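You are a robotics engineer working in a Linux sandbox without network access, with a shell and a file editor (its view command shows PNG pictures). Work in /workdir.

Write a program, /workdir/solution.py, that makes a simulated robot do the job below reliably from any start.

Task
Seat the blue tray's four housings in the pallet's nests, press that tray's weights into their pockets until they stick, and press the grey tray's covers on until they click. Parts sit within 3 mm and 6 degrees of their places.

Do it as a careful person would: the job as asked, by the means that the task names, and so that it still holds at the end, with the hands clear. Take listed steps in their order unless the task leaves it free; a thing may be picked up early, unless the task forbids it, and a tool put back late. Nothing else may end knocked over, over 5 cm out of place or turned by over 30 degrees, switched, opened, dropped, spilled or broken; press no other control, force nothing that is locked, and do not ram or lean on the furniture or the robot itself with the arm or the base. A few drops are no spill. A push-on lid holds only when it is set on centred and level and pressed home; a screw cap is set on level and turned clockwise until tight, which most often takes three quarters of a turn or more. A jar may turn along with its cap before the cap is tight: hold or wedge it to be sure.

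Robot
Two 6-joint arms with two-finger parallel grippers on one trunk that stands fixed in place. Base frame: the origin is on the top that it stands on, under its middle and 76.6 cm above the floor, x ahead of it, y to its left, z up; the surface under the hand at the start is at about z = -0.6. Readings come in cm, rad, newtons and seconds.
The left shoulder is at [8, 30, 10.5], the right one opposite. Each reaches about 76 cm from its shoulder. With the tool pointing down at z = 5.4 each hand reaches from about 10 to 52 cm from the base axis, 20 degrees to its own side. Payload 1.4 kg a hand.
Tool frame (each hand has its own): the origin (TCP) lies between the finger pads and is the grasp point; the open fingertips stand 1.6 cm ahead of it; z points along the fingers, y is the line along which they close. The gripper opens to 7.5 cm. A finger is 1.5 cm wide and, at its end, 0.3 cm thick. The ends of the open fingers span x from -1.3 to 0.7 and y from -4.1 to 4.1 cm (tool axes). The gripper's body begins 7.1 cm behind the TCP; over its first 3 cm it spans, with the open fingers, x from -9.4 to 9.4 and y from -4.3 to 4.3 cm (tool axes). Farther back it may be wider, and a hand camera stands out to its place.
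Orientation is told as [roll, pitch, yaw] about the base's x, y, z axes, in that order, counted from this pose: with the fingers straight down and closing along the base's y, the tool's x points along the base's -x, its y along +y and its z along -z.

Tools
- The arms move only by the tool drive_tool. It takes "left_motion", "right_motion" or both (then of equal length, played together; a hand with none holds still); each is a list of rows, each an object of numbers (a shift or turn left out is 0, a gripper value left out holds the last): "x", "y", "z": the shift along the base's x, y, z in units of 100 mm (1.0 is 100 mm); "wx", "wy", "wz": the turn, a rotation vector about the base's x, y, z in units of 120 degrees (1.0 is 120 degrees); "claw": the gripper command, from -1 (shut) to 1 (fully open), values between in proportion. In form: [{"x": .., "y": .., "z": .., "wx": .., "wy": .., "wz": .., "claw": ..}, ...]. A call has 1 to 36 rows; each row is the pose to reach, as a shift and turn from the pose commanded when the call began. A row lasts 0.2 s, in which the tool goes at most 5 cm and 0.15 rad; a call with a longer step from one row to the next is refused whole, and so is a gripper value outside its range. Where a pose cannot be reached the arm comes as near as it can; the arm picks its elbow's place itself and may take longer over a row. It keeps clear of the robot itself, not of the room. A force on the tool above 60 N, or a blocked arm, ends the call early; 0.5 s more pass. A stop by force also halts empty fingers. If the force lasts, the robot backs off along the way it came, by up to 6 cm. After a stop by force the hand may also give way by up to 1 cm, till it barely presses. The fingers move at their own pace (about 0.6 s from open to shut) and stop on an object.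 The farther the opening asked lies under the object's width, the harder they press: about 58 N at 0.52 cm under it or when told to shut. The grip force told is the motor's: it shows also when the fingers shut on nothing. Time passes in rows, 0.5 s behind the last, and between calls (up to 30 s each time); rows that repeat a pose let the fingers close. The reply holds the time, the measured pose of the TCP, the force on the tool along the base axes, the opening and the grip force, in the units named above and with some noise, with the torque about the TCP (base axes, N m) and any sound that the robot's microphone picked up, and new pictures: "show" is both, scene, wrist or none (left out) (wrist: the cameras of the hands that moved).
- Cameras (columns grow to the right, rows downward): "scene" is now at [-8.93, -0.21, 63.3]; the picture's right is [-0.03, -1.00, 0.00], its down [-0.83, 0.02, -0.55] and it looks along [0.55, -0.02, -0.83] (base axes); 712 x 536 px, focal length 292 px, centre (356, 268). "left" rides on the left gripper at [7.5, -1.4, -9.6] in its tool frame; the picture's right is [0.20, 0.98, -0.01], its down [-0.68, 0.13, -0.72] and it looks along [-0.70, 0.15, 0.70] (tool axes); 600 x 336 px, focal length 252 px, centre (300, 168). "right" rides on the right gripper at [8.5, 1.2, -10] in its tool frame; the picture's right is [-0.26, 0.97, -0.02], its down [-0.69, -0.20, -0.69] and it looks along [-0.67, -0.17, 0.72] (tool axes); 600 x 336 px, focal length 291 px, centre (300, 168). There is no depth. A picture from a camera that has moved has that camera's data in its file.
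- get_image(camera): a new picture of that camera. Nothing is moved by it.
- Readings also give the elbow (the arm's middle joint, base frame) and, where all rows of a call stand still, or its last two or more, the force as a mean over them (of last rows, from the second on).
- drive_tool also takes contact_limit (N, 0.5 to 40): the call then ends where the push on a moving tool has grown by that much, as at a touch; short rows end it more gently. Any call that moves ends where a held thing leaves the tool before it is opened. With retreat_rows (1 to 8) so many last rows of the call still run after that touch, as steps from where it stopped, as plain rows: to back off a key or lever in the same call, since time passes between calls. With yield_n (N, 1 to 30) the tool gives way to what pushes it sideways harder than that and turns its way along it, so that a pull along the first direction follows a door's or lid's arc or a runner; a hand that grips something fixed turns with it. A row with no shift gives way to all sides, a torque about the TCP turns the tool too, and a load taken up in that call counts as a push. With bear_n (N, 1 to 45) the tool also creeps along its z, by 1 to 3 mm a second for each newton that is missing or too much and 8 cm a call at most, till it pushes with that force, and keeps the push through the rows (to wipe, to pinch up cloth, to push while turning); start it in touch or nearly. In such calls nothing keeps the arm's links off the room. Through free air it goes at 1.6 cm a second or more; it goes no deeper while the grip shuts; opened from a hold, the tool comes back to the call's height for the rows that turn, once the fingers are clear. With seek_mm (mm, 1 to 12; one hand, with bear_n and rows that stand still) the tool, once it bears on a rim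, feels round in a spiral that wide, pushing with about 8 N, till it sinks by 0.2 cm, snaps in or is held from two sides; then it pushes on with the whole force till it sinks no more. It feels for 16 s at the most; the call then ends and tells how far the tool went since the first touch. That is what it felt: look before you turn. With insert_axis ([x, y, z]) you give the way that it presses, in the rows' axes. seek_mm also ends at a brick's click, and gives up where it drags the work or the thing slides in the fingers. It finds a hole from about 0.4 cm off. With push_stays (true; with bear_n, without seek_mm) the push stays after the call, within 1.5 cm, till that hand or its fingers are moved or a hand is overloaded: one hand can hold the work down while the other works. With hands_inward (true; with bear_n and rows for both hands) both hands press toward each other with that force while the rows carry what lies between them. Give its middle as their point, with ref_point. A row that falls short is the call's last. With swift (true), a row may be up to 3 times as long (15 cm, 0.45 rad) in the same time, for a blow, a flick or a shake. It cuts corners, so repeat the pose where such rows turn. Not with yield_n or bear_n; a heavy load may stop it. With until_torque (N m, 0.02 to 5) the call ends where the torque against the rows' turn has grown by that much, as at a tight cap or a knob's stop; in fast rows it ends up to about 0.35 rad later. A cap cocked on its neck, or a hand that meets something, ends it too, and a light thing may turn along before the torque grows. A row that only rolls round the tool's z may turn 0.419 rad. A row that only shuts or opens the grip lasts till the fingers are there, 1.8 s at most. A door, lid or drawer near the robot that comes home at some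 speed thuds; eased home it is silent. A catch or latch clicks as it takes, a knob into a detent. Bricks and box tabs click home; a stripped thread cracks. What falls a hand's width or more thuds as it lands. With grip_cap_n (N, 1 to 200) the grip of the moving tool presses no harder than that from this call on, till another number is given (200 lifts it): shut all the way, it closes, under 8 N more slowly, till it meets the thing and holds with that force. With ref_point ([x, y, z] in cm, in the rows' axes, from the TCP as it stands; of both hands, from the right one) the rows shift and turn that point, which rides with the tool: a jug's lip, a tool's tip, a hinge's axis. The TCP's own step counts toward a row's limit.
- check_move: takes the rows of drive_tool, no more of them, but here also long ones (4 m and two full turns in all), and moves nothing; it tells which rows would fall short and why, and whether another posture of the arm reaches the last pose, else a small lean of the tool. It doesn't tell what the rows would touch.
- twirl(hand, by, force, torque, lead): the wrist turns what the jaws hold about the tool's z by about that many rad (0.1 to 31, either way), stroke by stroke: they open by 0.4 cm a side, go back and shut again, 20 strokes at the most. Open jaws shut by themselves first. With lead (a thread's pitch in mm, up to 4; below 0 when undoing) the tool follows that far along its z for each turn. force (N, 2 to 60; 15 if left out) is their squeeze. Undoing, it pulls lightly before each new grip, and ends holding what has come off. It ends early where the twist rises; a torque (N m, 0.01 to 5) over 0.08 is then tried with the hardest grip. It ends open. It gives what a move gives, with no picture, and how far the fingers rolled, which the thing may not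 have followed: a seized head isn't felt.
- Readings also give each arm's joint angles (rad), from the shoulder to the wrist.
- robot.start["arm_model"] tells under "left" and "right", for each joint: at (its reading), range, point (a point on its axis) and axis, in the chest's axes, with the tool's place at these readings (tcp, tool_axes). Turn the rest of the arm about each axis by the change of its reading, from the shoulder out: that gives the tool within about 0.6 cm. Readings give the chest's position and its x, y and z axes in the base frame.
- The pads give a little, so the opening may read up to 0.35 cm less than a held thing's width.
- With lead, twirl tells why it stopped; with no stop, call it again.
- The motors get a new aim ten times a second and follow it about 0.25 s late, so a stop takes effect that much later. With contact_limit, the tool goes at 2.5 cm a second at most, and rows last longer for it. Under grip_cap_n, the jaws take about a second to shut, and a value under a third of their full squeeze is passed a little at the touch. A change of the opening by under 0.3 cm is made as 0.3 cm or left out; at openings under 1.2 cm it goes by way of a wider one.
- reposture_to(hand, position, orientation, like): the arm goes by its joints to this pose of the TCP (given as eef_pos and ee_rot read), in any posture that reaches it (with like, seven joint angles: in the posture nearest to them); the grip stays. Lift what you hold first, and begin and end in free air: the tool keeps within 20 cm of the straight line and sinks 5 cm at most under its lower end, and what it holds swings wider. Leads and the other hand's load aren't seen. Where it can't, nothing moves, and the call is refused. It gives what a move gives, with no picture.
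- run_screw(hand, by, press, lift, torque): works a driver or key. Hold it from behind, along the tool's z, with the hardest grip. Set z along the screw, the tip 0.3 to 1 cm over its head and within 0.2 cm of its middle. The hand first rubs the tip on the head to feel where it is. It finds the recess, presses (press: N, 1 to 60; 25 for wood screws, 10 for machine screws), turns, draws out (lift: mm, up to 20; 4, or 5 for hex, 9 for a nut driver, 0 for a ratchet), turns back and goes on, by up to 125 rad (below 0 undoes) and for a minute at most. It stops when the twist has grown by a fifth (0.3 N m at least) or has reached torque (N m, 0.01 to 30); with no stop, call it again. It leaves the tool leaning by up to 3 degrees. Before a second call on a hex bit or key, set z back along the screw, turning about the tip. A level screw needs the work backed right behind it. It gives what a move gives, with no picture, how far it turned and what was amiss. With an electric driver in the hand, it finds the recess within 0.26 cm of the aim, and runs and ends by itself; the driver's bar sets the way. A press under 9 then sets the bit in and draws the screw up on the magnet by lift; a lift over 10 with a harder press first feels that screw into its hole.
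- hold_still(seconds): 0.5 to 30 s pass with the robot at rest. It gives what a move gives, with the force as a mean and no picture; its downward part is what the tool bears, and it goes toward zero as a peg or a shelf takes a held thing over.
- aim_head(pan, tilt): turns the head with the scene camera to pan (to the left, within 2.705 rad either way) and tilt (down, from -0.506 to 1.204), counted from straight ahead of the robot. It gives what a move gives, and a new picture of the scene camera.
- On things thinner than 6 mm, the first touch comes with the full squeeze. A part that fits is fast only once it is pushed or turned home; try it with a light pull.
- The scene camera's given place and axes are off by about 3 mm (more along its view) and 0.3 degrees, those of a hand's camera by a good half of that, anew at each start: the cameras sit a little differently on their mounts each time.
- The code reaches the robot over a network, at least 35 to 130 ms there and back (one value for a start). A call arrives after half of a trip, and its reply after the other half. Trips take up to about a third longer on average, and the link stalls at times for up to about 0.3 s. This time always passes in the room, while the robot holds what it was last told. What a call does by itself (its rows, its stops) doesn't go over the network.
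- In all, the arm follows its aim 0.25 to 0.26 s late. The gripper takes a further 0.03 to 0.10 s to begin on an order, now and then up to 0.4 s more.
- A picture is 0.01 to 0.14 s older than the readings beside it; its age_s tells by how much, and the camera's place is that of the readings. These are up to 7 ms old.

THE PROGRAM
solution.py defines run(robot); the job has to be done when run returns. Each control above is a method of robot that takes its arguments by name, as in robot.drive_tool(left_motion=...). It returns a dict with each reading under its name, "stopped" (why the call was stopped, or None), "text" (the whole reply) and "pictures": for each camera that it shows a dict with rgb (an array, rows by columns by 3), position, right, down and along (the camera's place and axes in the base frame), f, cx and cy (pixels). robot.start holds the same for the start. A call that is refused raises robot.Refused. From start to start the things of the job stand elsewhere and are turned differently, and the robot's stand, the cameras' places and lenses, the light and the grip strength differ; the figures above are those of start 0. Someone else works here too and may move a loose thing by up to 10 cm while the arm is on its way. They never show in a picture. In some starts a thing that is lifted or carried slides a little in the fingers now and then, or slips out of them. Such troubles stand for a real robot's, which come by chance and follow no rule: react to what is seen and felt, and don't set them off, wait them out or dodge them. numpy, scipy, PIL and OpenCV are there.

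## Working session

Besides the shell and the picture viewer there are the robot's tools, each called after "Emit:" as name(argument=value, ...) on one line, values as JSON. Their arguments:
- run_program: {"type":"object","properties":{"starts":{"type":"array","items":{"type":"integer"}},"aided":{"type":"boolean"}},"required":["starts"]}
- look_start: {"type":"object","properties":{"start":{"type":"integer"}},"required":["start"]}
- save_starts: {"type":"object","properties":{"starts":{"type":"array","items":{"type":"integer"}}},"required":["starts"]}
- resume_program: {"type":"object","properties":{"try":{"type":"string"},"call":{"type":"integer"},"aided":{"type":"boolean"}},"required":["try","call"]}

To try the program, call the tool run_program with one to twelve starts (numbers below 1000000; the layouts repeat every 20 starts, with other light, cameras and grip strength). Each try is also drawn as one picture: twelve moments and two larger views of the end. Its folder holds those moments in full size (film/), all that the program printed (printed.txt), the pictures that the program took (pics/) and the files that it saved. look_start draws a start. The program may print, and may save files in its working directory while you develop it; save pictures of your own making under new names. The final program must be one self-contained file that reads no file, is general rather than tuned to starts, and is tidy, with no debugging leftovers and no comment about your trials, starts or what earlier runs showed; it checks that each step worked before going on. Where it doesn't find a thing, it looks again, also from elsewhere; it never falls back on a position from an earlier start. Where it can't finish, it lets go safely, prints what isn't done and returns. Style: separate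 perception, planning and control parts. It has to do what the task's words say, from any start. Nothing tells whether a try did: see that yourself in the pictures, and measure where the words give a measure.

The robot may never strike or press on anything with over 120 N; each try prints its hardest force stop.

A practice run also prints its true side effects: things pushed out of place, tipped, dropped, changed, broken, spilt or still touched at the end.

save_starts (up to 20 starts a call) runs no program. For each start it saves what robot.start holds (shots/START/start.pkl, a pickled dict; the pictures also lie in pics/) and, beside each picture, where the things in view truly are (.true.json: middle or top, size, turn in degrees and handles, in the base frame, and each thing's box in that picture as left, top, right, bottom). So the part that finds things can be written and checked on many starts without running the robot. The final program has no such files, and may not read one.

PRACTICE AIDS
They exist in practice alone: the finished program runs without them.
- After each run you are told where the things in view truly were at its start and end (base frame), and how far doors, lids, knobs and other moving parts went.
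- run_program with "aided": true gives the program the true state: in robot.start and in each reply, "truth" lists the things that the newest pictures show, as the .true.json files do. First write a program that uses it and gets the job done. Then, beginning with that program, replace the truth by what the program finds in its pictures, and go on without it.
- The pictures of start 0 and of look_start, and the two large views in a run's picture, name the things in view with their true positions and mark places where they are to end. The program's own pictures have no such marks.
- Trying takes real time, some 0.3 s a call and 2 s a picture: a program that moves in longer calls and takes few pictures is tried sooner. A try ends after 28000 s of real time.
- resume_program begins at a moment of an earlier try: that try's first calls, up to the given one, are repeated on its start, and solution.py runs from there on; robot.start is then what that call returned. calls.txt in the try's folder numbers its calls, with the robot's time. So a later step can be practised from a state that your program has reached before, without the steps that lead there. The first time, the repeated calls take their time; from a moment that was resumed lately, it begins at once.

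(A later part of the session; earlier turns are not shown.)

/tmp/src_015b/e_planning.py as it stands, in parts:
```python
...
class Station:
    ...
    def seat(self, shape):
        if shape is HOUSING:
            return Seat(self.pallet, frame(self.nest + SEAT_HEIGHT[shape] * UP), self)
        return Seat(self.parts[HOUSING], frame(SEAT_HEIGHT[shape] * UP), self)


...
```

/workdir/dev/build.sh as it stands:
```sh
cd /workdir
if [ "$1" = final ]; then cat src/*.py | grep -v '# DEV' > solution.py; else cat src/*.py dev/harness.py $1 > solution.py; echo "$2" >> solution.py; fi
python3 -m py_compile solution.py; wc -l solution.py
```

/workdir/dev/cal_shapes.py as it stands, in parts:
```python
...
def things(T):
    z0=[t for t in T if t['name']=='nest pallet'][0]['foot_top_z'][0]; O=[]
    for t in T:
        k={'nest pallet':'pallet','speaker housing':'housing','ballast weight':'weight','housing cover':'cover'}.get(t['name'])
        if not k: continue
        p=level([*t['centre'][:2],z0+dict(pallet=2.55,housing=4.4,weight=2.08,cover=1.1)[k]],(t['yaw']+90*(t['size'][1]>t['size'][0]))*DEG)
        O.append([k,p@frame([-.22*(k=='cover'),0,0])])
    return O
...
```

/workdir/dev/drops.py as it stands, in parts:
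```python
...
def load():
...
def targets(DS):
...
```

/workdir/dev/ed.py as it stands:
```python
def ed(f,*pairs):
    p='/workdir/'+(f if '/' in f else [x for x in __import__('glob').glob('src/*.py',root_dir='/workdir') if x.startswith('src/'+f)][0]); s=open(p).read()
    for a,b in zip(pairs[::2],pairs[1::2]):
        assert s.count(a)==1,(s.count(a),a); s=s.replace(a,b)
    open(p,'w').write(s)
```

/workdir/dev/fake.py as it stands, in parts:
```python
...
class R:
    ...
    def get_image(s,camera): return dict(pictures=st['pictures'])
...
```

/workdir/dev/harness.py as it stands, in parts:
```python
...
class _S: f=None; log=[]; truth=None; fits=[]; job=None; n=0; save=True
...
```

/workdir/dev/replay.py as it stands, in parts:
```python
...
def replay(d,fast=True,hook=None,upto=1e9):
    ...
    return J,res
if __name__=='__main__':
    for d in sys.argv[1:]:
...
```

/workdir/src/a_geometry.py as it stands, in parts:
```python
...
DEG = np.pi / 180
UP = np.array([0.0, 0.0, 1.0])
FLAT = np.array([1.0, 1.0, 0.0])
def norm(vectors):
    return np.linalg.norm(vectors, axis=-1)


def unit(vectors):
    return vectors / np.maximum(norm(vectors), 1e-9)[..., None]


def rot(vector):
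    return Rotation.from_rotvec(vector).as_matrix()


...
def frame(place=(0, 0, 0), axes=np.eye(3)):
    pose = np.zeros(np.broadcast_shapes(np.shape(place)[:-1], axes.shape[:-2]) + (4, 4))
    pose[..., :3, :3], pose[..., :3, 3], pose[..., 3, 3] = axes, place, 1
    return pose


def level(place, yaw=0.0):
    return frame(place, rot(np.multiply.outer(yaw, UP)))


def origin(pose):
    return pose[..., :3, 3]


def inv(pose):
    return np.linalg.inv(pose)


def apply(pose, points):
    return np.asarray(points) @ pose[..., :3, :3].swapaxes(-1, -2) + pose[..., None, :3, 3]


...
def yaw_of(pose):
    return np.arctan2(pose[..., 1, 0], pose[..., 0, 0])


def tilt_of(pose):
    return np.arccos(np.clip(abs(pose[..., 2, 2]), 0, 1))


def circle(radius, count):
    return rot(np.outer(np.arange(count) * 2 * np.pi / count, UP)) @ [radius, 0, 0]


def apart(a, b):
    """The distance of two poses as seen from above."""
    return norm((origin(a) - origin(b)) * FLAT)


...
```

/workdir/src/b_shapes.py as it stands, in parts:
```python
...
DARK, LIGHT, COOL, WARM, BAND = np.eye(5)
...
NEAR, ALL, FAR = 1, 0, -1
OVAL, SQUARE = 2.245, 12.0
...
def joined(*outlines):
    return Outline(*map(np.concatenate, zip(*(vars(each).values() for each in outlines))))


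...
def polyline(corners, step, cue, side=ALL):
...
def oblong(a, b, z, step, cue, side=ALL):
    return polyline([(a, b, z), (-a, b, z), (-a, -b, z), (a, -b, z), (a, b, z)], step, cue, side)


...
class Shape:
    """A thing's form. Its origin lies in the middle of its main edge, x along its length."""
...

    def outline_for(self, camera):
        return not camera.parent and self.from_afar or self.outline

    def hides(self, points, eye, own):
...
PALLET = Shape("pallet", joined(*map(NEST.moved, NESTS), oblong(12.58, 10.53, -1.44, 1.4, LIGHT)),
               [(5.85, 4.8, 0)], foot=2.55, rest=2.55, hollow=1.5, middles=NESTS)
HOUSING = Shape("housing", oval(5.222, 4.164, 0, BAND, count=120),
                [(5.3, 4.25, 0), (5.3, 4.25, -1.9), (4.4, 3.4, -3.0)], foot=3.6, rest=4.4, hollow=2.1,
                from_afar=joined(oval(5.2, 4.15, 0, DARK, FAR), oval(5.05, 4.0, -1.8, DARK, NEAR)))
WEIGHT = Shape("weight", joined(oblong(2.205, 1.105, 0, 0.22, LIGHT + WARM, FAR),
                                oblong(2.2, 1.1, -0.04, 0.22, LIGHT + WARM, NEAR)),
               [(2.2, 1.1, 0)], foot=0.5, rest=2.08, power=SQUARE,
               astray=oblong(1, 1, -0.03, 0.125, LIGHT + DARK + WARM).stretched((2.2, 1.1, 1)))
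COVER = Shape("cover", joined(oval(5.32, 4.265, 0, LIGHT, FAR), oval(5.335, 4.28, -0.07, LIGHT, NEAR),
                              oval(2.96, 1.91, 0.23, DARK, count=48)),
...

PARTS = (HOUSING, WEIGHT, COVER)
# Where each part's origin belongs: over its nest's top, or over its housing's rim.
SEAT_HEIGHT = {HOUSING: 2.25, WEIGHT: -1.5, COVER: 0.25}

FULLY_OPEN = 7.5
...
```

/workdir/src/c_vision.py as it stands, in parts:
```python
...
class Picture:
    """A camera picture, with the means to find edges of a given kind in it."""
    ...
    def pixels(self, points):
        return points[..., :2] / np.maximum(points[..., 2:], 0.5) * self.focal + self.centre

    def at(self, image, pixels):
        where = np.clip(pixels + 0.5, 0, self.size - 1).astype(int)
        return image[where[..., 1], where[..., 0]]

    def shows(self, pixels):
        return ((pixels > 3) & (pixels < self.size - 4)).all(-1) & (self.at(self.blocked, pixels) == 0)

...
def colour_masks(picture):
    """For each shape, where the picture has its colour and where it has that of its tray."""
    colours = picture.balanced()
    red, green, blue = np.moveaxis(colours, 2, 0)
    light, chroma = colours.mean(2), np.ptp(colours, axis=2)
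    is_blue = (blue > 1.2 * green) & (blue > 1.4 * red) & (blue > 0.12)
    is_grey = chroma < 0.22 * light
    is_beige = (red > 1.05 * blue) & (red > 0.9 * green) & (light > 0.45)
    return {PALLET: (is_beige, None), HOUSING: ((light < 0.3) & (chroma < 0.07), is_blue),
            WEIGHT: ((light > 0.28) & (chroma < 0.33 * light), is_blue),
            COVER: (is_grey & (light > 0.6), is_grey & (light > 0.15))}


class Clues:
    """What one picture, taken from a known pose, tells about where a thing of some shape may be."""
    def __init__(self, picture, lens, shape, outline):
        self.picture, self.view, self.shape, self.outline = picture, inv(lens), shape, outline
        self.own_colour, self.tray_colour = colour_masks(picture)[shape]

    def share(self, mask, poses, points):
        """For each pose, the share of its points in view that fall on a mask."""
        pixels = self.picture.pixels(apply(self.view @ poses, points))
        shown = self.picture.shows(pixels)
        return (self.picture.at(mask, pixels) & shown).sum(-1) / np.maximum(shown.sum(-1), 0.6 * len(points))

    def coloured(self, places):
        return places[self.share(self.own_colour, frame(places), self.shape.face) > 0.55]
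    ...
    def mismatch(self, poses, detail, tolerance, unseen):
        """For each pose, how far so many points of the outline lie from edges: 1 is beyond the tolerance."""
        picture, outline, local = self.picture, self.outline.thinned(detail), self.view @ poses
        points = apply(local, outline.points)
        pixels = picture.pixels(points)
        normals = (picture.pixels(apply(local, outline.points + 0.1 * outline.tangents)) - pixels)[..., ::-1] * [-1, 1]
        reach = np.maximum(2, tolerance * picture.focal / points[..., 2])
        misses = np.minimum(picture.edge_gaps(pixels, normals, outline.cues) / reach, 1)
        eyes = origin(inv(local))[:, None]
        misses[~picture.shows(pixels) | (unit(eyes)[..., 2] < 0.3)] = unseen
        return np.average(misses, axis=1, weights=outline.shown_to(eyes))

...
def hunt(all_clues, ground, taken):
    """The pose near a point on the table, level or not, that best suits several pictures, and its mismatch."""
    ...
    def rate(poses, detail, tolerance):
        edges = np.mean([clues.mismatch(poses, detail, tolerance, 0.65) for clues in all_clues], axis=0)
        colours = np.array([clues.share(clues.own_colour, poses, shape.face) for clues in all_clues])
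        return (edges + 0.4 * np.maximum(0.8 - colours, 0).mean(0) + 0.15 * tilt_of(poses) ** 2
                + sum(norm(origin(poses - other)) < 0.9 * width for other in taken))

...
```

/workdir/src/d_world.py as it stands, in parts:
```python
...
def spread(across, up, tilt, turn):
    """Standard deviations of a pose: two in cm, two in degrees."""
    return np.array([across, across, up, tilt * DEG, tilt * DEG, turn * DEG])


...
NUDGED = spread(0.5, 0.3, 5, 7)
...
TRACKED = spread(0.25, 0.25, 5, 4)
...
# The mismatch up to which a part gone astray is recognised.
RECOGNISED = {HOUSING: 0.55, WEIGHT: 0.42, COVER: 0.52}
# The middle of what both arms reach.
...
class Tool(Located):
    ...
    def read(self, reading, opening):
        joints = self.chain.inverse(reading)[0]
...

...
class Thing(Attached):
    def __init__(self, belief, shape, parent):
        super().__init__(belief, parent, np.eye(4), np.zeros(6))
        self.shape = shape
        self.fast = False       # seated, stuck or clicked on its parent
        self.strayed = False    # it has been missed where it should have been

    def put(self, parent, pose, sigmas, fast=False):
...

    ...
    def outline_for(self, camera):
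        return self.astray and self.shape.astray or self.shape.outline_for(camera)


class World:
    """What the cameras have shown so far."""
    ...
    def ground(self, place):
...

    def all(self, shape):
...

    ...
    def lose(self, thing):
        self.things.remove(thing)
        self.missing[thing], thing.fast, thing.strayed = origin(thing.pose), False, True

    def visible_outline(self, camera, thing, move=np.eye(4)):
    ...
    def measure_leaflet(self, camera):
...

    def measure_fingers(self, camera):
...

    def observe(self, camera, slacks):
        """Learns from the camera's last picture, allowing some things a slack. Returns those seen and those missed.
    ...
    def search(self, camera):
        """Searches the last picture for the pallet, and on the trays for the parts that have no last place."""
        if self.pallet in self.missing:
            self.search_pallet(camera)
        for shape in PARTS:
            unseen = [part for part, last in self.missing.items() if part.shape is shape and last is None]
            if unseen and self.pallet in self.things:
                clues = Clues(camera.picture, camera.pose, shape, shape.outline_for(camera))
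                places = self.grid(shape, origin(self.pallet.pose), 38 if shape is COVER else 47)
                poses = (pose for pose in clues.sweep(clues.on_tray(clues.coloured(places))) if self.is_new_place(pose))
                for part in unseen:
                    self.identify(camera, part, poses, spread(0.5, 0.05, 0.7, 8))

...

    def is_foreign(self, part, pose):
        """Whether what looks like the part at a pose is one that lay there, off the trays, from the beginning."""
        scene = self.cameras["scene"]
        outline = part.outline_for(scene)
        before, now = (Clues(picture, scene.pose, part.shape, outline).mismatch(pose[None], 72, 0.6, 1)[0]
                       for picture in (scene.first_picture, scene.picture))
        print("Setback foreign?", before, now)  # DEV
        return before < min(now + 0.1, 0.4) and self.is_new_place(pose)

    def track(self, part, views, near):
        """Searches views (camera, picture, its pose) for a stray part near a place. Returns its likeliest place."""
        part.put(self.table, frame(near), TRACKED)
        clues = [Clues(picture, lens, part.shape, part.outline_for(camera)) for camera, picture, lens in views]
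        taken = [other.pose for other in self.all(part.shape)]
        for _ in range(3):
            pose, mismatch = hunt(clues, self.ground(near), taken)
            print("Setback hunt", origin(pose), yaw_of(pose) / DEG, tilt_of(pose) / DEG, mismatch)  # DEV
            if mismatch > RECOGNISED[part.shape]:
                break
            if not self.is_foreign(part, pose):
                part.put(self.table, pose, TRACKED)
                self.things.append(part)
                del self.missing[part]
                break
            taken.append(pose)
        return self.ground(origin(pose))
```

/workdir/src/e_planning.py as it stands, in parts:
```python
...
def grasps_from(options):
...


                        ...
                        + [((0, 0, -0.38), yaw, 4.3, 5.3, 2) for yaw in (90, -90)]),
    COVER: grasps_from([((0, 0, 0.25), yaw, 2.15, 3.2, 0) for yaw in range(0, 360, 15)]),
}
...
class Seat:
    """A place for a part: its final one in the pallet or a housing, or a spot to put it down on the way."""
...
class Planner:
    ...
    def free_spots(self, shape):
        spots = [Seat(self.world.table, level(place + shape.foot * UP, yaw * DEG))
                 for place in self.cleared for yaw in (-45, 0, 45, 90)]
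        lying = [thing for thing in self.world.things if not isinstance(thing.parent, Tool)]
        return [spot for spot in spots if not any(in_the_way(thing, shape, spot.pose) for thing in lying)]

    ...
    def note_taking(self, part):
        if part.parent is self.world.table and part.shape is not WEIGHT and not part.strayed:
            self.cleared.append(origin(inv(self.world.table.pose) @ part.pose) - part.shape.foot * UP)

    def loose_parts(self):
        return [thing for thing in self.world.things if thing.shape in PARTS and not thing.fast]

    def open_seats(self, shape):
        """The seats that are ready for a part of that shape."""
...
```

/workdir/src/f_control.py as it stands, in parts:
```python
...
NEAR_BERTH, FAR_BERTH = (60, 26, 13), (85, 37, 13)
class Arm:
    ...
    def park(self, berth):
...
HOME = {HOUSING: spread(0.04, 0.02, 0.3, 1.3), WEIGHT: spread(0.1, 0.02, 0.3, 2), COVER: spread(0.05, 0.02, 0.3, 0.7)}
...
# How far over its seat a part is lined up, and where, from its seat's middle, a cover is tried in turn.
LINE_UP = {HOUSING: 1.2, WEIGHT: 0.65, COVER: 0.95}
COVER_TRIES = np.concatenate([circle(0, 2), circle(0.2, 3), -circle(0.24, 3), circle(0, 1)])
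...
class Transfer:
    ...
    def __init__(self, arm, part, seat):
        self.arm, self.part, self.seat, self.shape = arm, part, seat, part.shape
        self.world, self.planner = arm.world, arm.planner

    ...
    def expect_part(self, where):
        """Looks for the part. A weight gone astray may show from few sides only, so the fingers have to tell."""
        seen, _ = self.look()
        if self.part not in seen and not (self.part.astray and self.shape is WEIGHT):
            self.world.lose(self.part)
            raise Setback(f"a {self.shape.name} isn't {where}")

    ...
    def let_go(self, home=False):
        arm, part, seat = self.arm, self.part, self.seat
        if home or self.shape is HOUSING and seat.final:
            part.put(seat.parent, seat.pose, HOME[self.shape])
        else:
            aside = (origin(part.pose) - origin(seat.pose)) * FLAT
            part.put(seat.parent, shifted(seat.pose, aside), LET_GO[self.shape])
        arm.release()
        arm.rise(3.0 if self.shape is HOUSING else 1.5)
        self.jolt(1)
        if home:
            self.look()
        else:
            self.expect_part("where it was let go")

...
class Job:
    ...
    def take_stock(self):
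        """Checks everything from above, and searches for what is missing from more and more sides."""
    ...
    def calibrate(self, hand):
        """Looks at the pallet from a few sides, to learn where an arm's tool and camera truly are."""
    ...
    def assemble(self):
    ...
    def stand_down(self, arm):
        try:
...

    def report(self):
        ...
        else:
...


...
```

View /workdir/v/a.png

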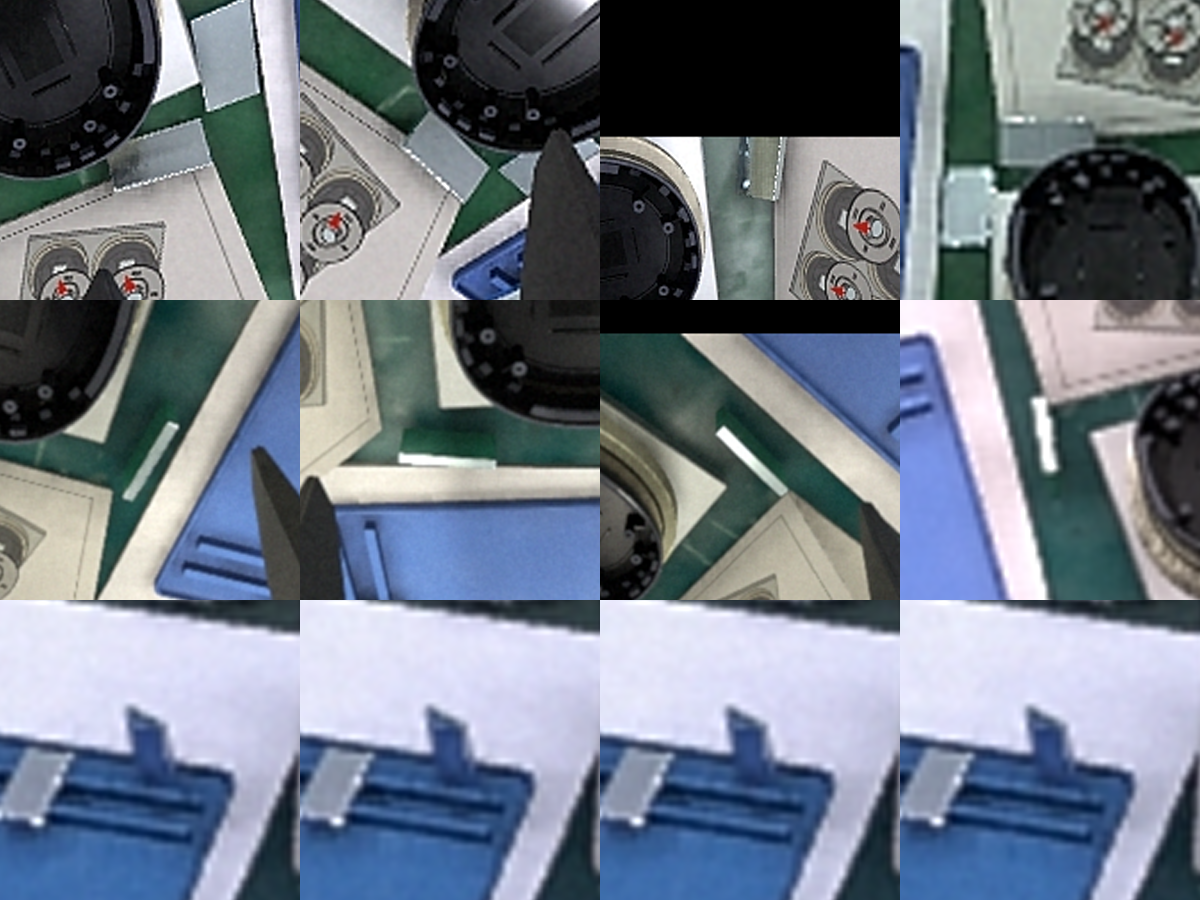

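```bash
cd /workdir && export OMP_NUM_THREADS=1; cat > dev/p27.py <<'E'
# rebuilds calibrated views from the pictures of try 027_start100279
import glob,json,pickle
exec(open('/workdir/dev/replay.py').read().split("if __name__")[0])
d='/workdir/runs/027_start100279'
def pic(n):
    p=glob.glob(f'{d}/pics/{n:03d}_*.png')[0]; D=json.load(open(p[:-3]+'json')); D['rgb']=cv2.imread(p)[...,::-1].copy(); return p.split('_')[-1][:-4],D
st=pickle.load(open('/workdir/runs/028_start100279/log.pkl','rb'))[0][2]; pickle.dump(st,open('/workdir/dev/st100279.pkl','wb'))
class R: start=st
J=Job(R); W=J.world
def take(n,opening=7.5):
    c,D=pic(n); cam=W.cameras[c]
    if cam.parent: cam.parent.read(Picture(D).told@inv(cam.anchor),opening)
    cam.take(D); return cam
cam=take(4); W.observe(cam,{}); W.search(cam); print(len(W.things))
for n in (7,9,12,16,18,21):
    cam=take(n); W.measure_fingers(cam); print(n,*map(len,W.observe(cam,{})))
for h,s in zip(W.all(HOUSING),J.planner.open_seats(HOUSING)): h.put(s.parent,s.pose,HOME[HOUSING],True)
ws=W.all(WEIGHT); W.lose(ws[-1])
for w,s in zip(ws,sorted(J.planner.open_seats(WEIGHT),key=lambda s:-apart(s.pose,frame((38,-15,0))))[:3]): w.put(s.parent,s.pose,HOME[WEIGHT],True)
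sc=take(297); W.observe(sc,{}); out=[]
for tri in ((299,301,303),(306,308,310),(312,314,317),(320,322,325),(328,330,332),(336,338,340)):
    V=[];P=[]
    for n in tri:
        cam=take(n); print(n,*map(len,W.observe(cam,{})),end='; '); V.append((n,pic(n)[0],cam.pose,cam.picture.blocked)); P.append(pic(n)[1])
    last=np.mean([origin(v[2]@frame(26*unit(np.array([0,-.25,1])))) for v in V],axis=0); print(last)
    V.append((297,'scene',sc.pose,sc.picture.blocked)); P.append(pic(297)[1])
    out.append(dict(shape='weight',name=f'027:{tri[0]}',last=last,views=V,pics=P,things=[(t.shape.name,t.pose) for t in W.things],table=W.table.pose,first=pic(4)[1],earlier=[],target=dict(centre=[42.6,12.3,1.3],yaw=-175,tilt=90)))
pickle.dump(out,open('/workdir/dev/set27.pkl','wb'))
E
python3 dev/p27.py
cat > dev/hunt2.py <<'E'
exec(open('/workdir/dev/drops.py').read())
DS=[D for D in targets(load()) if D['shape']=='weight']+pickle.load(open('/workdir/dev/set27.pkl','rb'))
ANY=LIGHT+DARK+WARM
def mk(a,h,kind):
    top=oblong(a,.25,0,.2,LIGHT+WARM)
    if kind=='top': o=joined(*[polyline([(s*a,s*.25,0),(-s*a,s*.25,0)],.25,LIGHT+WARM) for s in(1,-1)],*[polyline([(s*a,-s*.15,0),(s*a,s*.15,0)],.03,LIGHT+WARM) for s in(1,-1)])
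    else: o=joined(top,*[polyline([(x,0,0),(x,0,-h)],.3,ANY) for x in(-a,a)],oblong(a,.25,-h,.45,ANY,NEAR))
    return Shape('weight',o,[(a,.25,0)],foot=h,power=SQUARE,astray=o)
SH=dict(flat=WEIGHT,top=mk(2.2,2.2,'top'),box=mk(2.2,2.2,'box'),end=mk(1.1,4.4,'box'))
cm=colour_masks
def colour_masks(p): m=cm(p); return defaultdict(lambda:m[WEIGHT],m)
k,n=map(int,sys.argv[1:3])
for i,D in list(enumerate(DS))[k::n]:
    T=D['target']; Ps=[]
    for data,(_,c,lens,bl) in zip(D['pics'],D['views']): P=Picture(data); P.blocked=bl; Ps.append((P,lens))
    taken=[p for nm,p in D['things'] if nm=='weight']; o=[]
    for nm,sh in SH.items():
        p,c=hunt([Clues(P,l,sh,sh.astray) for P,l in Ps],D['last']*FLAT+origin(D['table']),taken); e=apply(p,[[0,0,-sh.foot/2]])[0]-T['centre']
        o.append(f"| {nm} {c:.2f} d{norm(e*FLAT):4.1f} z{e[2]:4.1f} t{tilt_of(p)/DEG:2.0f} k{min([apart(p,q) for q in taken]+[9]):.1f}")
    print(f"{i:2} {T['tilt']:3}",*o,flush=True)
E
(timeout 570 python3 dev/hunt2.py 0 2 > /tmp/h0 2>&1 & timeout 570 python3 dev/hunt2.py 1 2 > /tmp/h1 2>&1; wait); sort -n /tmp/h0 /tmp/h1
```

```text
13
7 8 0
9 3 0
12 9 0
16 7 0
18 9 0
21 4 0
299 4 0; 301 0 0; 303 4 0; [40.88 12.44 -0.68]
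306 4 0; 308 0 0; 310 7 0; [46.02  3.66 -0.78]
312 8 0; 314 3 0; 317 8 0; [40.62  0.18 -0.83]
320 5 0; 322 7 1; 325 10 0; [37.3  -4.9  -0.74]
328 7 0; 330 2 0; 332 8 0; [32.89 12.4  -0.49]
336 4 0; 338 5 0; 340 10 0; [37.26  0.2  -0.62]
 0  15 | flat 0.24 d 0.4 z-0.3 t11 k9.0 | top 0.47 d 8.0 z 0.1 t 7 k9.0 | box 0.41 d 8.2 z 0.2 t 5 k9.0 | end 0.52 d13.2 z 1.5 t10 k9.0
 1   0 | flat 0.30 d 0.4 z-0.1 t 3 k9.0 | top 0.45 d 2.7 z-1.4 t18 k9.0 | box 0.35 d 2.7 z-1.5 t19 k9.0 | end 0.46 d 2.4 z-1.3 t25 k9.0
 2   0 | flat 0.18 d 0.5 z-0.4 t 6 k9.0 | top 0.53 d 7.8 z-1.4 t 9 k9.0 | box 0.56 d 9.6 z 2.6 t 7 k9.0 | end 0.56 d 6.0 z 5.5 t20 k9.0
 3   0 | flat 0.19 d 0.5 z-0.2 t 5 k8.7 | top 0.48 d11.0 z 3.2 t 8 k9.0 | box 0.43 d 6.5 z 1.1 t 8 k9.0 | end 0.48 d 9.6 z 0.9 t14 k9.0
 4  17 | flat 0.15 d 0.5 z 0.0 t20 k5.4 | top 0.41 d 1.5 z-0.9 t17 k6.3 | box 0.56 d 9.5 z-0.3 t25 k7.5 | end 0.54 d10.9 z 1.3 t17 k9.0
 5 133 | flat 0.40 d 0.3 z-0.1 t11 k9.0 | top 0.44 d16.5 z 4.6 t16 k9.0 | box 0.41 d14.1 z 0.5 t23 k9.0 | end 0.50 d 9.2 z 3.4 t15 k9.0
 6  34 | flat 0.22 d 3.1 z-0.8 t 7 k9.0 | top 0.39 d 5.3 z-0.3 t18 k9.0 | box 0.37 d 5.2 z-0.0 t31 k9.0 | end 0.51 d11.5 z 3.4 t 5 k9.0
 7  24 | flat 0.28 d 0.3 z 0.2 t22 k9.0 | top 0.44 d 1.2 z-0.7 t22 k9.0 | box 0.49 d 8.2 z-2.0 t13 k9.0 | end 0.54 d 9.5 z 1.3 t11 k9.0
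 8  22 | flat 0.32 d 6.3 z 3.1 t23 k9.0 | top 0.46 d 6.8 z 2.9 t20 k9.0 | box 0.51 d10.4 z 2.4 t 6 k9.0 | end 0.55 d 7.4 z 5.0 t19 k9.0
 9  10 | flat 0.24 d 0.5 z 0.3 t10 k9.0 | top 0.46 d10.4 z 2.9 t24 k9.0 | box 0.49 d12.0 z 5.0 t13 k9.0 | end 0.50 d13.4 z 4.2 t15 k9.0
10  22 | flat 0.33 d 6.2 z 2.7 t22 k9.0 | top 0.50 d 6.5 z 2.8 t27 k9.0 | box 0.53 d 9.9 z 2.2 t20 k9.0 | end 0.55 d 4.7 z 4.7 t19 k9.0
11 159 | flat 0.25 d 1.0 z-0.2 t19 k9.0 | top 0.52 d 4.6 z-0.1 t10 k9.0 | box 0.45 d13.8 z 0.0 t 9 k9.0 | end 0.52 d 8.4 z 1.3 t 7 k9.0
12 173 | flat 0.33 d 0.9 z-0.1 t11 k9.0 | top 0.51 d 3.1 z 1.3 t 2 k9.0 | box 0.44 d11.6 z-0.2 t12 k9.0 | end 0.52 d13.6 z 0.8 t22 k9.0
13   0 | flat 0.21 d 1.0 z-0.0 t11 k9.0 | top 0.43 d 8.1 z-1.0 t10 k1.0 | box 0.58 d 0.5 z-1.0 t 9 k9.0 | end 0.65 d10.0 z 1.7 t12 k1.5
14 180 | flat 0.29 d 1.0 z-0.2 t12 k9.0 | top 0.48 d 9.3 z 3.7 t17 k9.0 | box 0.46 d13.6 z 1.3 t13 k9.0 | end 0.54 d 8.5 z 8.1 t17 k9.0
15  90 | flat 0.48 d10.4 z 2.3 t 4 k9.0 | top 0.25 d 0.2 z-0.2 t 5 k9.0 | box 0.32 d 0.1 z-0.2 t 2 k9.0 | end 0.49 d13.3 z 3.4 t18 k9.0
16   0 | flat 0.15 d 0.1 z-0.1 t 4 k9.0 | top 0.42 d 0.9 z-1.0 t 1 k9.0 | box 0.52 d10.6 z 6.1 t 2 k9.0 | end 0.57 d10.7 z 4.9 t 2 k9.0
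17  25 | flat 0.30 d 0.2 z-0.2 t18 k9.0 | top 0.23 d 3.8 z-0.1 t 6 k9.0 | box 0.37 d 3.8 z-0.1 t 7 k9.0 | end 0.54 d 6.7 z 1.8 t 6 k9.0
18  12 | flat 0.17 d 0.2 z-0.0 t16 k9.0 | top 0.23 d 7.0 z-0.4 t11 k9.0 | box 0.39 d 6.9 z-0.5 t 2 k9.0 | end 0.52 d 7.5 z 2.8 t14 k9.0
19  22 | flat 0.17 d 0.3 z 0.2 t24 k3.9 | top 0.35 d 4.1 z-0.9 t 6 k0.9 | box 0.43 d12.3 z-0.1 t15 k9.0 | end 0.55 d 9.1 z 3.8 t10 k8.1
20  30 | flat 0.29 d 0.2 z 0.1 t19 k9.0 | top 0.41 d 5.9 z-1.5 t25 k9.0 | box 0.47 d10.2 z 1.4 t 5 k9.0 | end 0.50 d12.4 z 2.3 t24 k9.0
21   0 | flat 0.10 d 0.3 z-0.0 t 2 k9.0 | top 0.37 d 0.5 z-0.8 t 2 k9.0 | box 0.40 d 8.8 z 0.6 t15 k9.0 | end 0.56 d12.7 z 4.5 t10 k9.0
22  27 | flat 0.24 d 0.2 z-0.2 t21 k9.0 | top 0.47 d 5.1 z-1.9 t25 k9.0 | box 0.43 d 6.2 z-2.6 t14 k9.0 | end 0.44 d 5.6 z-0.6 t22 k9.0
23  90 | flat 0.54 d 8.8 z-1.5 t11 k9.0 | top 0.17 d 0.4 z-0.0 t 5 k9.0 | box 0.30 d 0.4 z-0.1 t10 k9.0 | end 0.58 d 9.0 z 4.8 t23 k9.0
24  90 | flat 0.44 d12.4 z-0.7 t 9 k6.2 | top 0.20 d 0.6 z-0.1 t 7 k9.0 | box 0.34 d 0.5 z-0.0 t 8 k9.0 | end 0.52 d19.6 z 3.6 t36 k9.0
25  90 | flat 0.45 d18.2 z 0.2 t22 k0.6 | top 0.42 d18.6 z 0.4 t 2 k0.9 | box 0.42 d16.2 z-0.5 t14 k5.1 | end 0.54 d16.3 z 0.2 t29 k5.7
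26  90 | flat 0.43 d17.4 z 0.3 t13 k0.6 | top 0.42 d18.7 z 0.4 t 5 k0.9 | box 0.39 d21.7 z-0.0 t13 k5.4 | end 0.50 d25.5 z 2.8 t41 k9.0
27  90 | flat 0.59 d14.0 z-0.2 t 4 k4.4 | top 0.18 d 0.6 z-0.1 t 3 k9.0 | box 0.31 d 0.6 z-0.1 t 3 k9.0 | end 0.59 d13.6 z 3.6 t32 k9.0
28  90 | flat 0.42 d18.3 z 2.1 t10 k0.7 | top 0.42 d17.1 z 0.4 t 9 k0.9 | box 0.48 d21.7 z-0.1 t15 k5.4 | end 0.52 d22.3 z 0.8 t11 k4.8
```

```bash
cd /workdir && export OMP_NUM_THREADS=1 && cp -r src /tmp/src_v1 && python3 - <<'E'
exec(open('dev/ed.py').read())
ed('b','''COVER = Shape("cover"''','''# A weight that stands on a long edge shows only its narrow top face, as its sides mirror the ground.
UPRIGHT = Shape("weight", joined(*(polyline(np.array(ends) * side, step, LIGHT + WARM) for side in (1, -1)
                                   for ends, step in (([(2.2, 0.25, 0), (-2.2, 0.25, 0)], 0.25),
                                                      ([(2.2, -0.15, 0), (2.2, 0.15, 0)], 0.03)))),
                [(2.2, 0.25, 0)], foot=2.2, power=SQUARE)
COVER = Shape("cover"''','''PARTS = (HOUSING, WEIGHT, COVER)
''','''PARTS = (HOUSING, WEIGHT, COVER)
# The ways in which each part may come to rest after a fall.
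STANCES = {HOUSING: (HOUSING,), WEIGHT: (WEIGHT, UPRIGHT), COVER: (COVER,)}
''','''    def outline_for(self, camera):
        return not camera.parent and self.from_afar or self.outline
''','''    def outline_for(self, camera, astray=False):
        return astray and self.astray or not camera.parent and self.from_afar or self.outline
''')
ed('c','''    return {PALLET: (is_beige, None), HOUSING: ((light < 0.3) & (chroma < 0.07), is_blue),
            WEIGHT: ((light > 0.28) & (chroma < 0.33 * light), is_blue),
''','''    is_steel = (light > 0.28) & (chroma < 0.33 * light)
    return {PALLET: (is_beige, None), HOUSING: ((light < 0.3) & (chroma < 0.07), is_blue),
            WEIGHT: (is_steel, is_blue), UPRIGHT: (is_steel, None),
''','''        self.own_colour, self.tray_colour = colour_masks(picture)[shape]

''','''        self.own_colour, self.tray_colour = colour_masks(picture)[shape]
        self.explained = np.zeros_like(picture.blocked)

    def discount(self, points):
        """Leaves out the edges at these points, as they belong to a known thing."""
        for pixel in np.round(self.picture.pixels(apply(self.view, points))).astype(int).tolist():
            cv2.circle(self.explained, pixel, 4, 1, -1)

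''','''        misses[~picture.shows(pixels) | (unit(eyes)[..., 2] < 0.3)] = unseen
''','''        misses[~picture.shows(pixels) | (picture.at(self.explained, pixels) > 0) | (unit(eyes)[..., 2] < 0.3)] = unseen
''','''sum(norm(origin(poses - other)) < 0.9 * width for other in taken))''','''sum(norm(origin(poses - other)) < max(0.9 * width, 1) for other in taken))''')
ed('d','''RECOGNISED = {HOUSING: 0.55, WEIGHT: 0.42, COVER: 0.52}''','''RECOGNISED = {HOUSING: 0.55, WEIGHT: 0.42, UPRIGHT: 0.33, COVER: 0.52}''',
'''        self.shape = shape
        self.fast''','''        self.kind = shape
        self.shape = shape      # as it lies now
        self.fast''',
'''        return self.astray and self.shape.astray or self.shape.outline_for(camera)''','''        return self.shape.outline_for(camera, self.astray)''',
'''        self.missing[thing], thing.fast, thing.strayed = origin(thing.pose), False, True
''','''        self.missing[thing], thing.shape, thing.fast, thing.strayed = origin(thing.pose), thing.kind, False, True

    def is_mistaken(self, part):
        """Whether what is taken for a part is in truth another one of its kind."""
        return any(norm(origin(part.pose - other.pose)) < 0.4 for other in self.all(part.kind) if other is not part)
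''','''        part.put(self.table, frame(near), TRACKED)
        clues = [Clues(picture, lens, part.shape, part.outline_for(camera)) for camera, picture, lens in views]
        taken = [other.pose for other in self.all(part.shape)]
        for _ in range(3):
            pose, mismatch = hunt(clues, self.ground(near), taken)
            print("Setback hunt", origin(pose), yaw_of(pose) / DEG, tilt_of(pose) / DEG, mismatch)  # DEV
            if mismatch > RECOGNISED[part.shape]:
                break
            if not self.is_foreign(part, pose):
                part.put(self.table, pose, TRACKED)
''','''        clues = {shape: [Clues(picture, lens, shape, shape.outline_for(camera, astray=True))
                         for camera, picture, lens in views] for shape in STANCES[part.kind]}
        taken = [other.pose for other in self.all(part.kind)]
        for pose, each in itertools.product(taken, itertools.chain(*clues.values())):
            each.discount(apply(pose, part.kind.outline.points))
        for _ in range(3):
            finds = {shape: hunt(clues[shape], self.ground(near), taken) for shape in clues}
            shape = min(finds, key=lambda stance: finds[stance][1] - RECOGNISED[stance])
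            pose, mismatch = finds[shape]
            print("Setback hunt", shape is UPRIGHT, origin(pose), yaw_of(pose) / DEG, tilt_of(pose) / DEG, mismatch)  # DEV
            if mismatch > RECOGNISED[shape]:
                break
            if not self.is_foreign(shape, pose):
                part.shape = shape
                part.put(self.table, pose, TRACKED)
''','''    def is_foreign(self, part, pose):
        """Whether what looks like the part at a pose is one that lay there, off the trays, from the beginning."""
        scene = self.cameras["scene"]
        outline = part.outline_for(scene)
        before, now = (Clues(picture, scene.pose, part.shape, outline)''','''    def is_foreign(self, shape, pose):
        """Whether what looks like a part at a pose is one that lay there, off the trays, from the beginning."""
        scene = self.cameras["scene"]
        outline = shape.outline_for(scene, astray=True)
        before, now = (Clues(picture, scene.pose, shape, outline)''')
ed('e','''    COVER: grasps_from(''','''    UPRIGHT: grasps_from([((x, 0, -1.1), yaw, 0.4, 2.2, abs(x)) for x in (0, -1.1, 1.1) for yaw in (0, 180)]),
    COVER: grasps_from(''','''        spots = [Seat(self.world.table, level(place + shape.foot * UP, yaw * DEG))
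''','''        """Where a part can be put down on the way. An upright weight is put down aslant, so that it lies down."""
        slant = frame(axes=rot([25 * DEG if shape is UPRIGHT else 0, 0, 0]))
        spots = [Seat(self.world.table, level(place + shape.foot * UP, yaw * DEG) @ slant)
''','''if part.parent is self.world.table and part.shape is not WEIGHT and''','''if part.parent is self.world.table and part.kind is not WEIGHT and''',
'''if thing.shape in PARTS and not thing.fast]''','''if thing.kind in PARTS and not thing.fast]''',
'''        for shape in PARTS:
            parts = [part for part in self.loose_parts() if part.shape is shape and len(self.tried[part]) < self.TRIES]
            seats = self.open_seats(shape)
''','''        for shape in (HOUSING, UPRIGHT, WEIGHT, COVER):
            parts = [part for part in self.loose_parts() if part.shape is shape and len(self.tried[part]) < self.TRIES]
            seats = self.free_spots(shape) if shape is UPRIGHT else self.open_seats(shape)
''')
ed('f','''LINE_UP = {HOUSING: 1.2, WEIGHT: 0.65, COVER: 0.95}''','''LINE_UP = {HOUSING: 1.2, WEIGHT: 0.65, COVER: 0.95}''',
'''self.arm, self.part, self.seat, self.shape = arm, part, seat, part.shape''','''self.arm, self.part, self.seat, self.shape = arm, part, seat, part.kind''',
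'''        if self.part not in seen and not (self.part.astray and self.shape is WEIGHT):
''','''        is_there = self.part in seen or self.part.astray and self.shape is WEIGHT
        if not is_there or self.world.is_mistaken(self.part):
''','''            part.put(seat.parent, seat.pose, HOME[self.shape])
        else:
''','''            part.put(seat.parent, seat.pose, HOME[self.shape])
        elif part.shape is UPRIGHT:
            part.shape = WEIGHT
            fall = seat.pose[:3, 2] * FLAT - (UPRIGHT.foot - WEIGHT.foot) * UP
            part.put(seat.parent, level(origin(seat.pose) + fall, yaw_of(seat.pose)), NUDGED)
        else:
''')
s=open('src/f_control.py').read().replace('self.shape','self.kind'); open('src/f_control.py','w').write(s)
E
awk 'length>120 && !/# DEV/ {print FILENAME": "FNR": "$0}' src/*.py; sh dev/build.sh
cat > dev/hunt3.py <<'E'
exec(open('/workdir/dev/drops.py').read())
from types import SimpleNamespace as NS
DS=targets(load())+pickle.load(open('/workdir/dev/set27.pkl','rb')); st=pickle.load(open('/workdir/dev/st100279.pkl','rb')); SH={s.name:s for s in PARTS}
k,n=map(int,sys.argv[1:3]); pr=print
for i,D in list(enumerate(DS))[k::n]:
    T=D['target']; W=World(st); W.belief.mean[W.table.slot]=D['table'][2,3]+.5; V=[]; sh=SH[D['shape']]
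    for data,(_,c,lens,bl) in zip(D['pics'],D['views']): P=Picture(data); P.blocked=bl; V.append((W.cameras[c],P,lens))
    sc=W.cameras['scene']; sc.picture,sc.anchor,sc.first_picture=P,lens,Picture(D['first'])
    parts=[p for p in W.missing if p.kind is sh]; part=parts.pop(); part.strayed=True
    for p,q in zip(parts,[p for nm,p in D['things'] if nm==sh.name]): p.put(W.table,q,TRACKED); W.things.append(p)
    o=[]; print=lambda *a:o.append(a)
    W.track(part,V,D['last']); e=apply(part.pose,[[0,0,-part.shape.foot/2]])[0]-T['centre']
    pr(f"{i:2} {sh.name[0]} {T['tilt']:3}",f"d{norm(e*FLAT):.1f} z{e[2]:.1f}" if part in W.things else 'NONE',*[f"{'U' if a[1] else ''}{a[-1]:.2f}" if 'hunt' in a[0] else f"(f {a[1]:.2f} {a[2]:.2f})" for a in o],flush=True)
E
(timeout 560 python3 dev/hunt3.py 0 2 > /tmp/h0 2>&1 & timeout 560 python3 dev/hunt3.py 1 2 > /tmp/h1 2>&1; wait); sort -n /tmp/h0 /tmp/h1
```

```text
1886 solution.py
 0 w  15 d0.4 z-0.3 0.24 (f 0.67 0.17)
 1 w   0 d0.4 z-0.1 0.30 (f 0.76 0.39)
 2 w   0 d0.5 z-0.4 0.18 (f 0.94 0.15)
 3 c  12 d0.2 z-0.6 0.23 (f 0.92 0.19)
 4 w   0 d0.5 z-0.1 0.19 (f 0.44 0.33)
 5 w  17 d0.6 z0.0 0.15 (f 0.73 0.18)
 6 w 133 d0.3 z-0.1 0.40 (f 0.74 0.33)
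 7 w  34 d3.1 z-0.8 0.22 (f 0.44 0.29)
 8 c   0 d0.7 z-0.6 0.23 (f 0.92 0.13)
 9 c   3 d0.7 z-0.8 0.18 (f 0.86 0.23)
10 c   0 d8.5 z-0.6 0.25 (f 0.94 0.17)
11 c   8 d0.8 z-0.8 0.35 (f 0.85 0.19)
12 w  24 d0.3 z0.2 0.28 (f 0.74 0.22)
13 w  22 d6.3 z3.1 0.32 (f 0.77 0.22)
14 w  10 d0.5 z0.3 0.24 (f 0.70 0.20)
15 w  22 d6.2 z2.7 0.33 (f 0.78 0.23)
16 c   2 d0.3 z-0.3 0.26 (f 0.92 0.22)
17 c  15 d0.5 z-0.5 0.19 (f 0.95 0.17)
18 c   8 d0.4 z-0.4 0.15 (f 0.99 0.18)
19 c   0 d0.4 z-0.4 0.16 (f 0.92 0.18)
20 h  41 d0.5 z-0.3 0.49 (f 0.94 0.21)
21 h   0 d0.5 z-0.1 0.33 (f 0.94 0.17)
22 h   0 d0.4 z-0.2 0.37 (f 0.86 0.29)
23 h   0 d0.5 z-0.1 0.36 (f 0.84 0.36)
24 h   0 d0.4 z-0.4 0.29 (f 0.60 0.32)
25 h   0 d0.4 z-0.4 0.33 (f 0.68 0.39)
26 w 159 d1.0 z-0.2 0.25 (f 0.89 0.23)
27 w 173 d0.9 z-0.1 0.33 (f 0.61 0.37)
28 w   0 d0.9 z0.0 0.20 (f 0.53 0.23)
29 w 180 d1.0 z-0.2 0.29 (f 0.86 0.25)
30 c   8 d0.8 z-0.7 0.22 (f 0.88 0.12)
31 c  34 d1.0 z-0.6 0.30 (f 0.87 0.22)
32 c   2 d0.8 z-0.4 0.35 (f 0.92 0.16)
33 w  90 d0.2 z-0.2 U0.24 (f 0.99 0.30)
34 w   0 d0.1 z-0.1 0.16 (f 0.85 0.25)
35 w  25 d0.2 z-0.2 0.30 (f 0.49 0.36)
36 w  12 d0.2 z-0.0 0.17 (f 0.61 0.19)
37 c   1 d0.2 z-0.6 0.16 (f 0.91 0.12)
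38 c   4 d9.9 z-0.8 0.25 (f 0.92 0.18)
39 c  13 d0.4 z-0.7 0.26 (f 1.00 0.23)
40 c  21 d0.4 z-0.6 0.34 (f 0.88 0.31)
41 w  22 d0.4 z0.1 0.25 (f 0.86 0.19)
42 w  30 d0.2 z0.1 0.29 (f 0.66 0.17)
43 w   0 d0.3 z-0.0 0.10 (f 0.92 0.09)
44 w  27 d0.2 z-0.2 0.24 (f 0.77 0.14)
45 c   3 d0.3 z-0.5 0.22 (f 0.98 0.21)
46 c   0 d0.3 z-0.5 0.15 (f 0.76 0.14)
47 c   1 d0.4 z-0.5 0.15 (f 0.71 0.15)
48 c  26 d0.3 z-0.5 0.37 (f 0.79 0.36)
49 w  90 d0.4 z-0.1 U0.17 (f 0.86 0.14)
50 w  90 d0.6 z0.0 U0.18 (f 0.78 0.23)
51 w  90 NONE 0.48
52 w  90 NONE 0.50
53 w  90 d0.6 z-0.1 U0.18 (f 0.79 0.20)
54 w  90 NONE 0.49
```

```bash
cd /workdir && cat > dev/resume.py <<'E'

# ---- resumes with the housings seated and one weight lost
def _resumed(self):
    W,P=self.world,self.planner; sc=W.cameras['scene']; sc.take(self.robot.start['pictures']['scene'])
    for a in self.arms.values(): a.read(_S.now); a.aim=a.wanted=a.tool.reading; a.park(NEAR_BERTH)
    sc.take(self.robot.get_image(camera='scene')['pictures']['scene'])
    def add(sh,parent,pose,sig,fast=True):
        t=next(t for t in W.missing if t.kind is sh); t.put(parent,pose,sig,fast); del W.missing[t]; W.things.append(t)
    T=next(x for x in _S.truth if x['name']=='nest pallet'); add(PALLET,W.table,level(W.ground(np.array(T['centre']))+2.55*UP,T['yaw']*DEG+np.pi/2),spread(.5,.05,.05,3),False)
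    for s in P.open_seats(HOUSING): add(HOUSING,s.parent,s.pose,HOME[HOUSING])
    for s in sorted(P.open_seats(WEIGHT),key=lambda s:-apart(s.pose,frame(EMPTY)))[:DONE]: add(WEIGHT,s.parent,s.pose,HOME[WEIGHT])
    lost=next(t for t in W.missing if t.kind is WEIGHT); lost.strayed=True; W.missing[lost]=np.array(LAST,float)
    W.observe(sc,{}); W.search(sc); W.measure_leaflet(sc); P.leaflet=W.leaflet.pose
    P.cleared=[np.array([x,y,0.8]) for x,y in SPOTS]
    for h in('right','left'): self.calibrate(h)
    self.take_stock(); self.assemble()
    for a in self.arms.values(): self.stand_down(a)
    self.report()
Job.run=_resumed; _run=run
def run(robot):
    _S.now=dict(robot.start)
    class R:
        start=_pk.load(open(START,'rb')); Refused=robot.Refused
        def __getattr__(s,n): return getattr(robot,n)
    _run(R())
E
sh dev/build.sh dev/resume.py "START='/workdir/dev/st100279.pkl'; EMPTY=(38,-15,0); DONE=3; LAST=(41,12.4,5); SPOTS=[(30.2,11.4),(29.7,22.2),(41.9,11),(42.5,21.9)]; MOST_MOVES=5"
```

```text
1911 solution.py
```

Emit:
resume_program(try="027_start100279", call=259, aided=true)

```text
start 100279: the program ran to its end; ended at 631 s after 161 calls; force stops 0; side effects: none; picture: runs/029_start100279/film.png
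truly, at the start (base frame, cm): nest pallet middle [31.4, -10.0, 0.7], turned -88.0 degrees; speaker housing middle [30.2, 11.4, 2.0], turned 152.0 degrees; speaker housing middle [29.7, 22.2, 2.0], turned 42.0 degrees; speaker housing middle [41.9, 11.0, 2.0], turned 49.0 degrees; speaker housing middle [42.5, 21.9, 2.0], turned 26.0 degrees; ballast weight middle [51.4, 6.5, 1.3], turned 154.0 degrees; housing cover middle [35.3, -29.3, 0.7], turned 53.0 degrees; ballast weight middle [51.8, 12.5, 1.3], turned 170.0 degrees; housing cover middle [37.5, -41.1, 0.7], turned 25.0 degrees; ballast weight middle [52.1, 17.0, 1.3], turned -15.0 degrees; housing cover middle [23.7, -28.7, 0.7], turned 95.0 degrees; ballast weight middle [52.8, 22.0, 1.3], turned 168.0 degrees; housing cover middle [23.9, -40.0, 0.7], turned -17.0 degrees; mobile phone middle [43.3, 32.2, 0.3], turned -94.0 degrees; work board middle [45.2, 25.6, -0.4], turned -95.0 degrees; cover tray middle [29.8, -34.7, -0.1], turned -94.0 degrees
truly, at the end (base frame, cm): nest pallet middle [31.4, -10.0, 0.7], turned -88.0 degrees; speaker housing middle [37.8, -15.1, 2.4], turned -178.0 degrees; speaker housing middle [25.1, -5.0, 2.4], turned 1.0 degrees; speaker housing middle [25.3, -15.4, 2.4], turned 1.0 degrees; speaker housing middle [37.5, -4.7, 2.4], turned 1.0 degrees; ballast weight middle [25.3, -15.4, 2.5], turned -176.0 degrees; housing cover middle [37.3, -4.7, 4.6], turned -179.0 degrees; ballast weight middle [37.8, -15.1, 2.5], turned -180.0 degrees; housing cover middle [37.5, -41.1, 0.7], turned 25.0 degrees; ballast weight middle [25.1, -5.0, 2.5], turned 2.0 degrees; housing cover middle [24.9, -5.0, 4.6], turned -178.0 degrees; housing cover middle [23.9, -40.0, 0.7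], turned -17.0 degrees; steel weight middle [22.6, -56.5, 1.0], turned 38.0 degrees; steel weight middle [23.7, -57.5, 1.3], turned 26.0 degrees; steel weight middle [22.3, -59.8, 0.7], turned -4.0 degrees; steel weight middle [27.5, -57.5, 1.4], turned 34.0 degrees
truly, parts that move: kitchen scale tare button slides from 0 (shut) to 2 (open) mm: -0 at the start, -0 to -0 on the way, -0 at the end
Not done: 2 cover(s)
real 354 cpu 39
```

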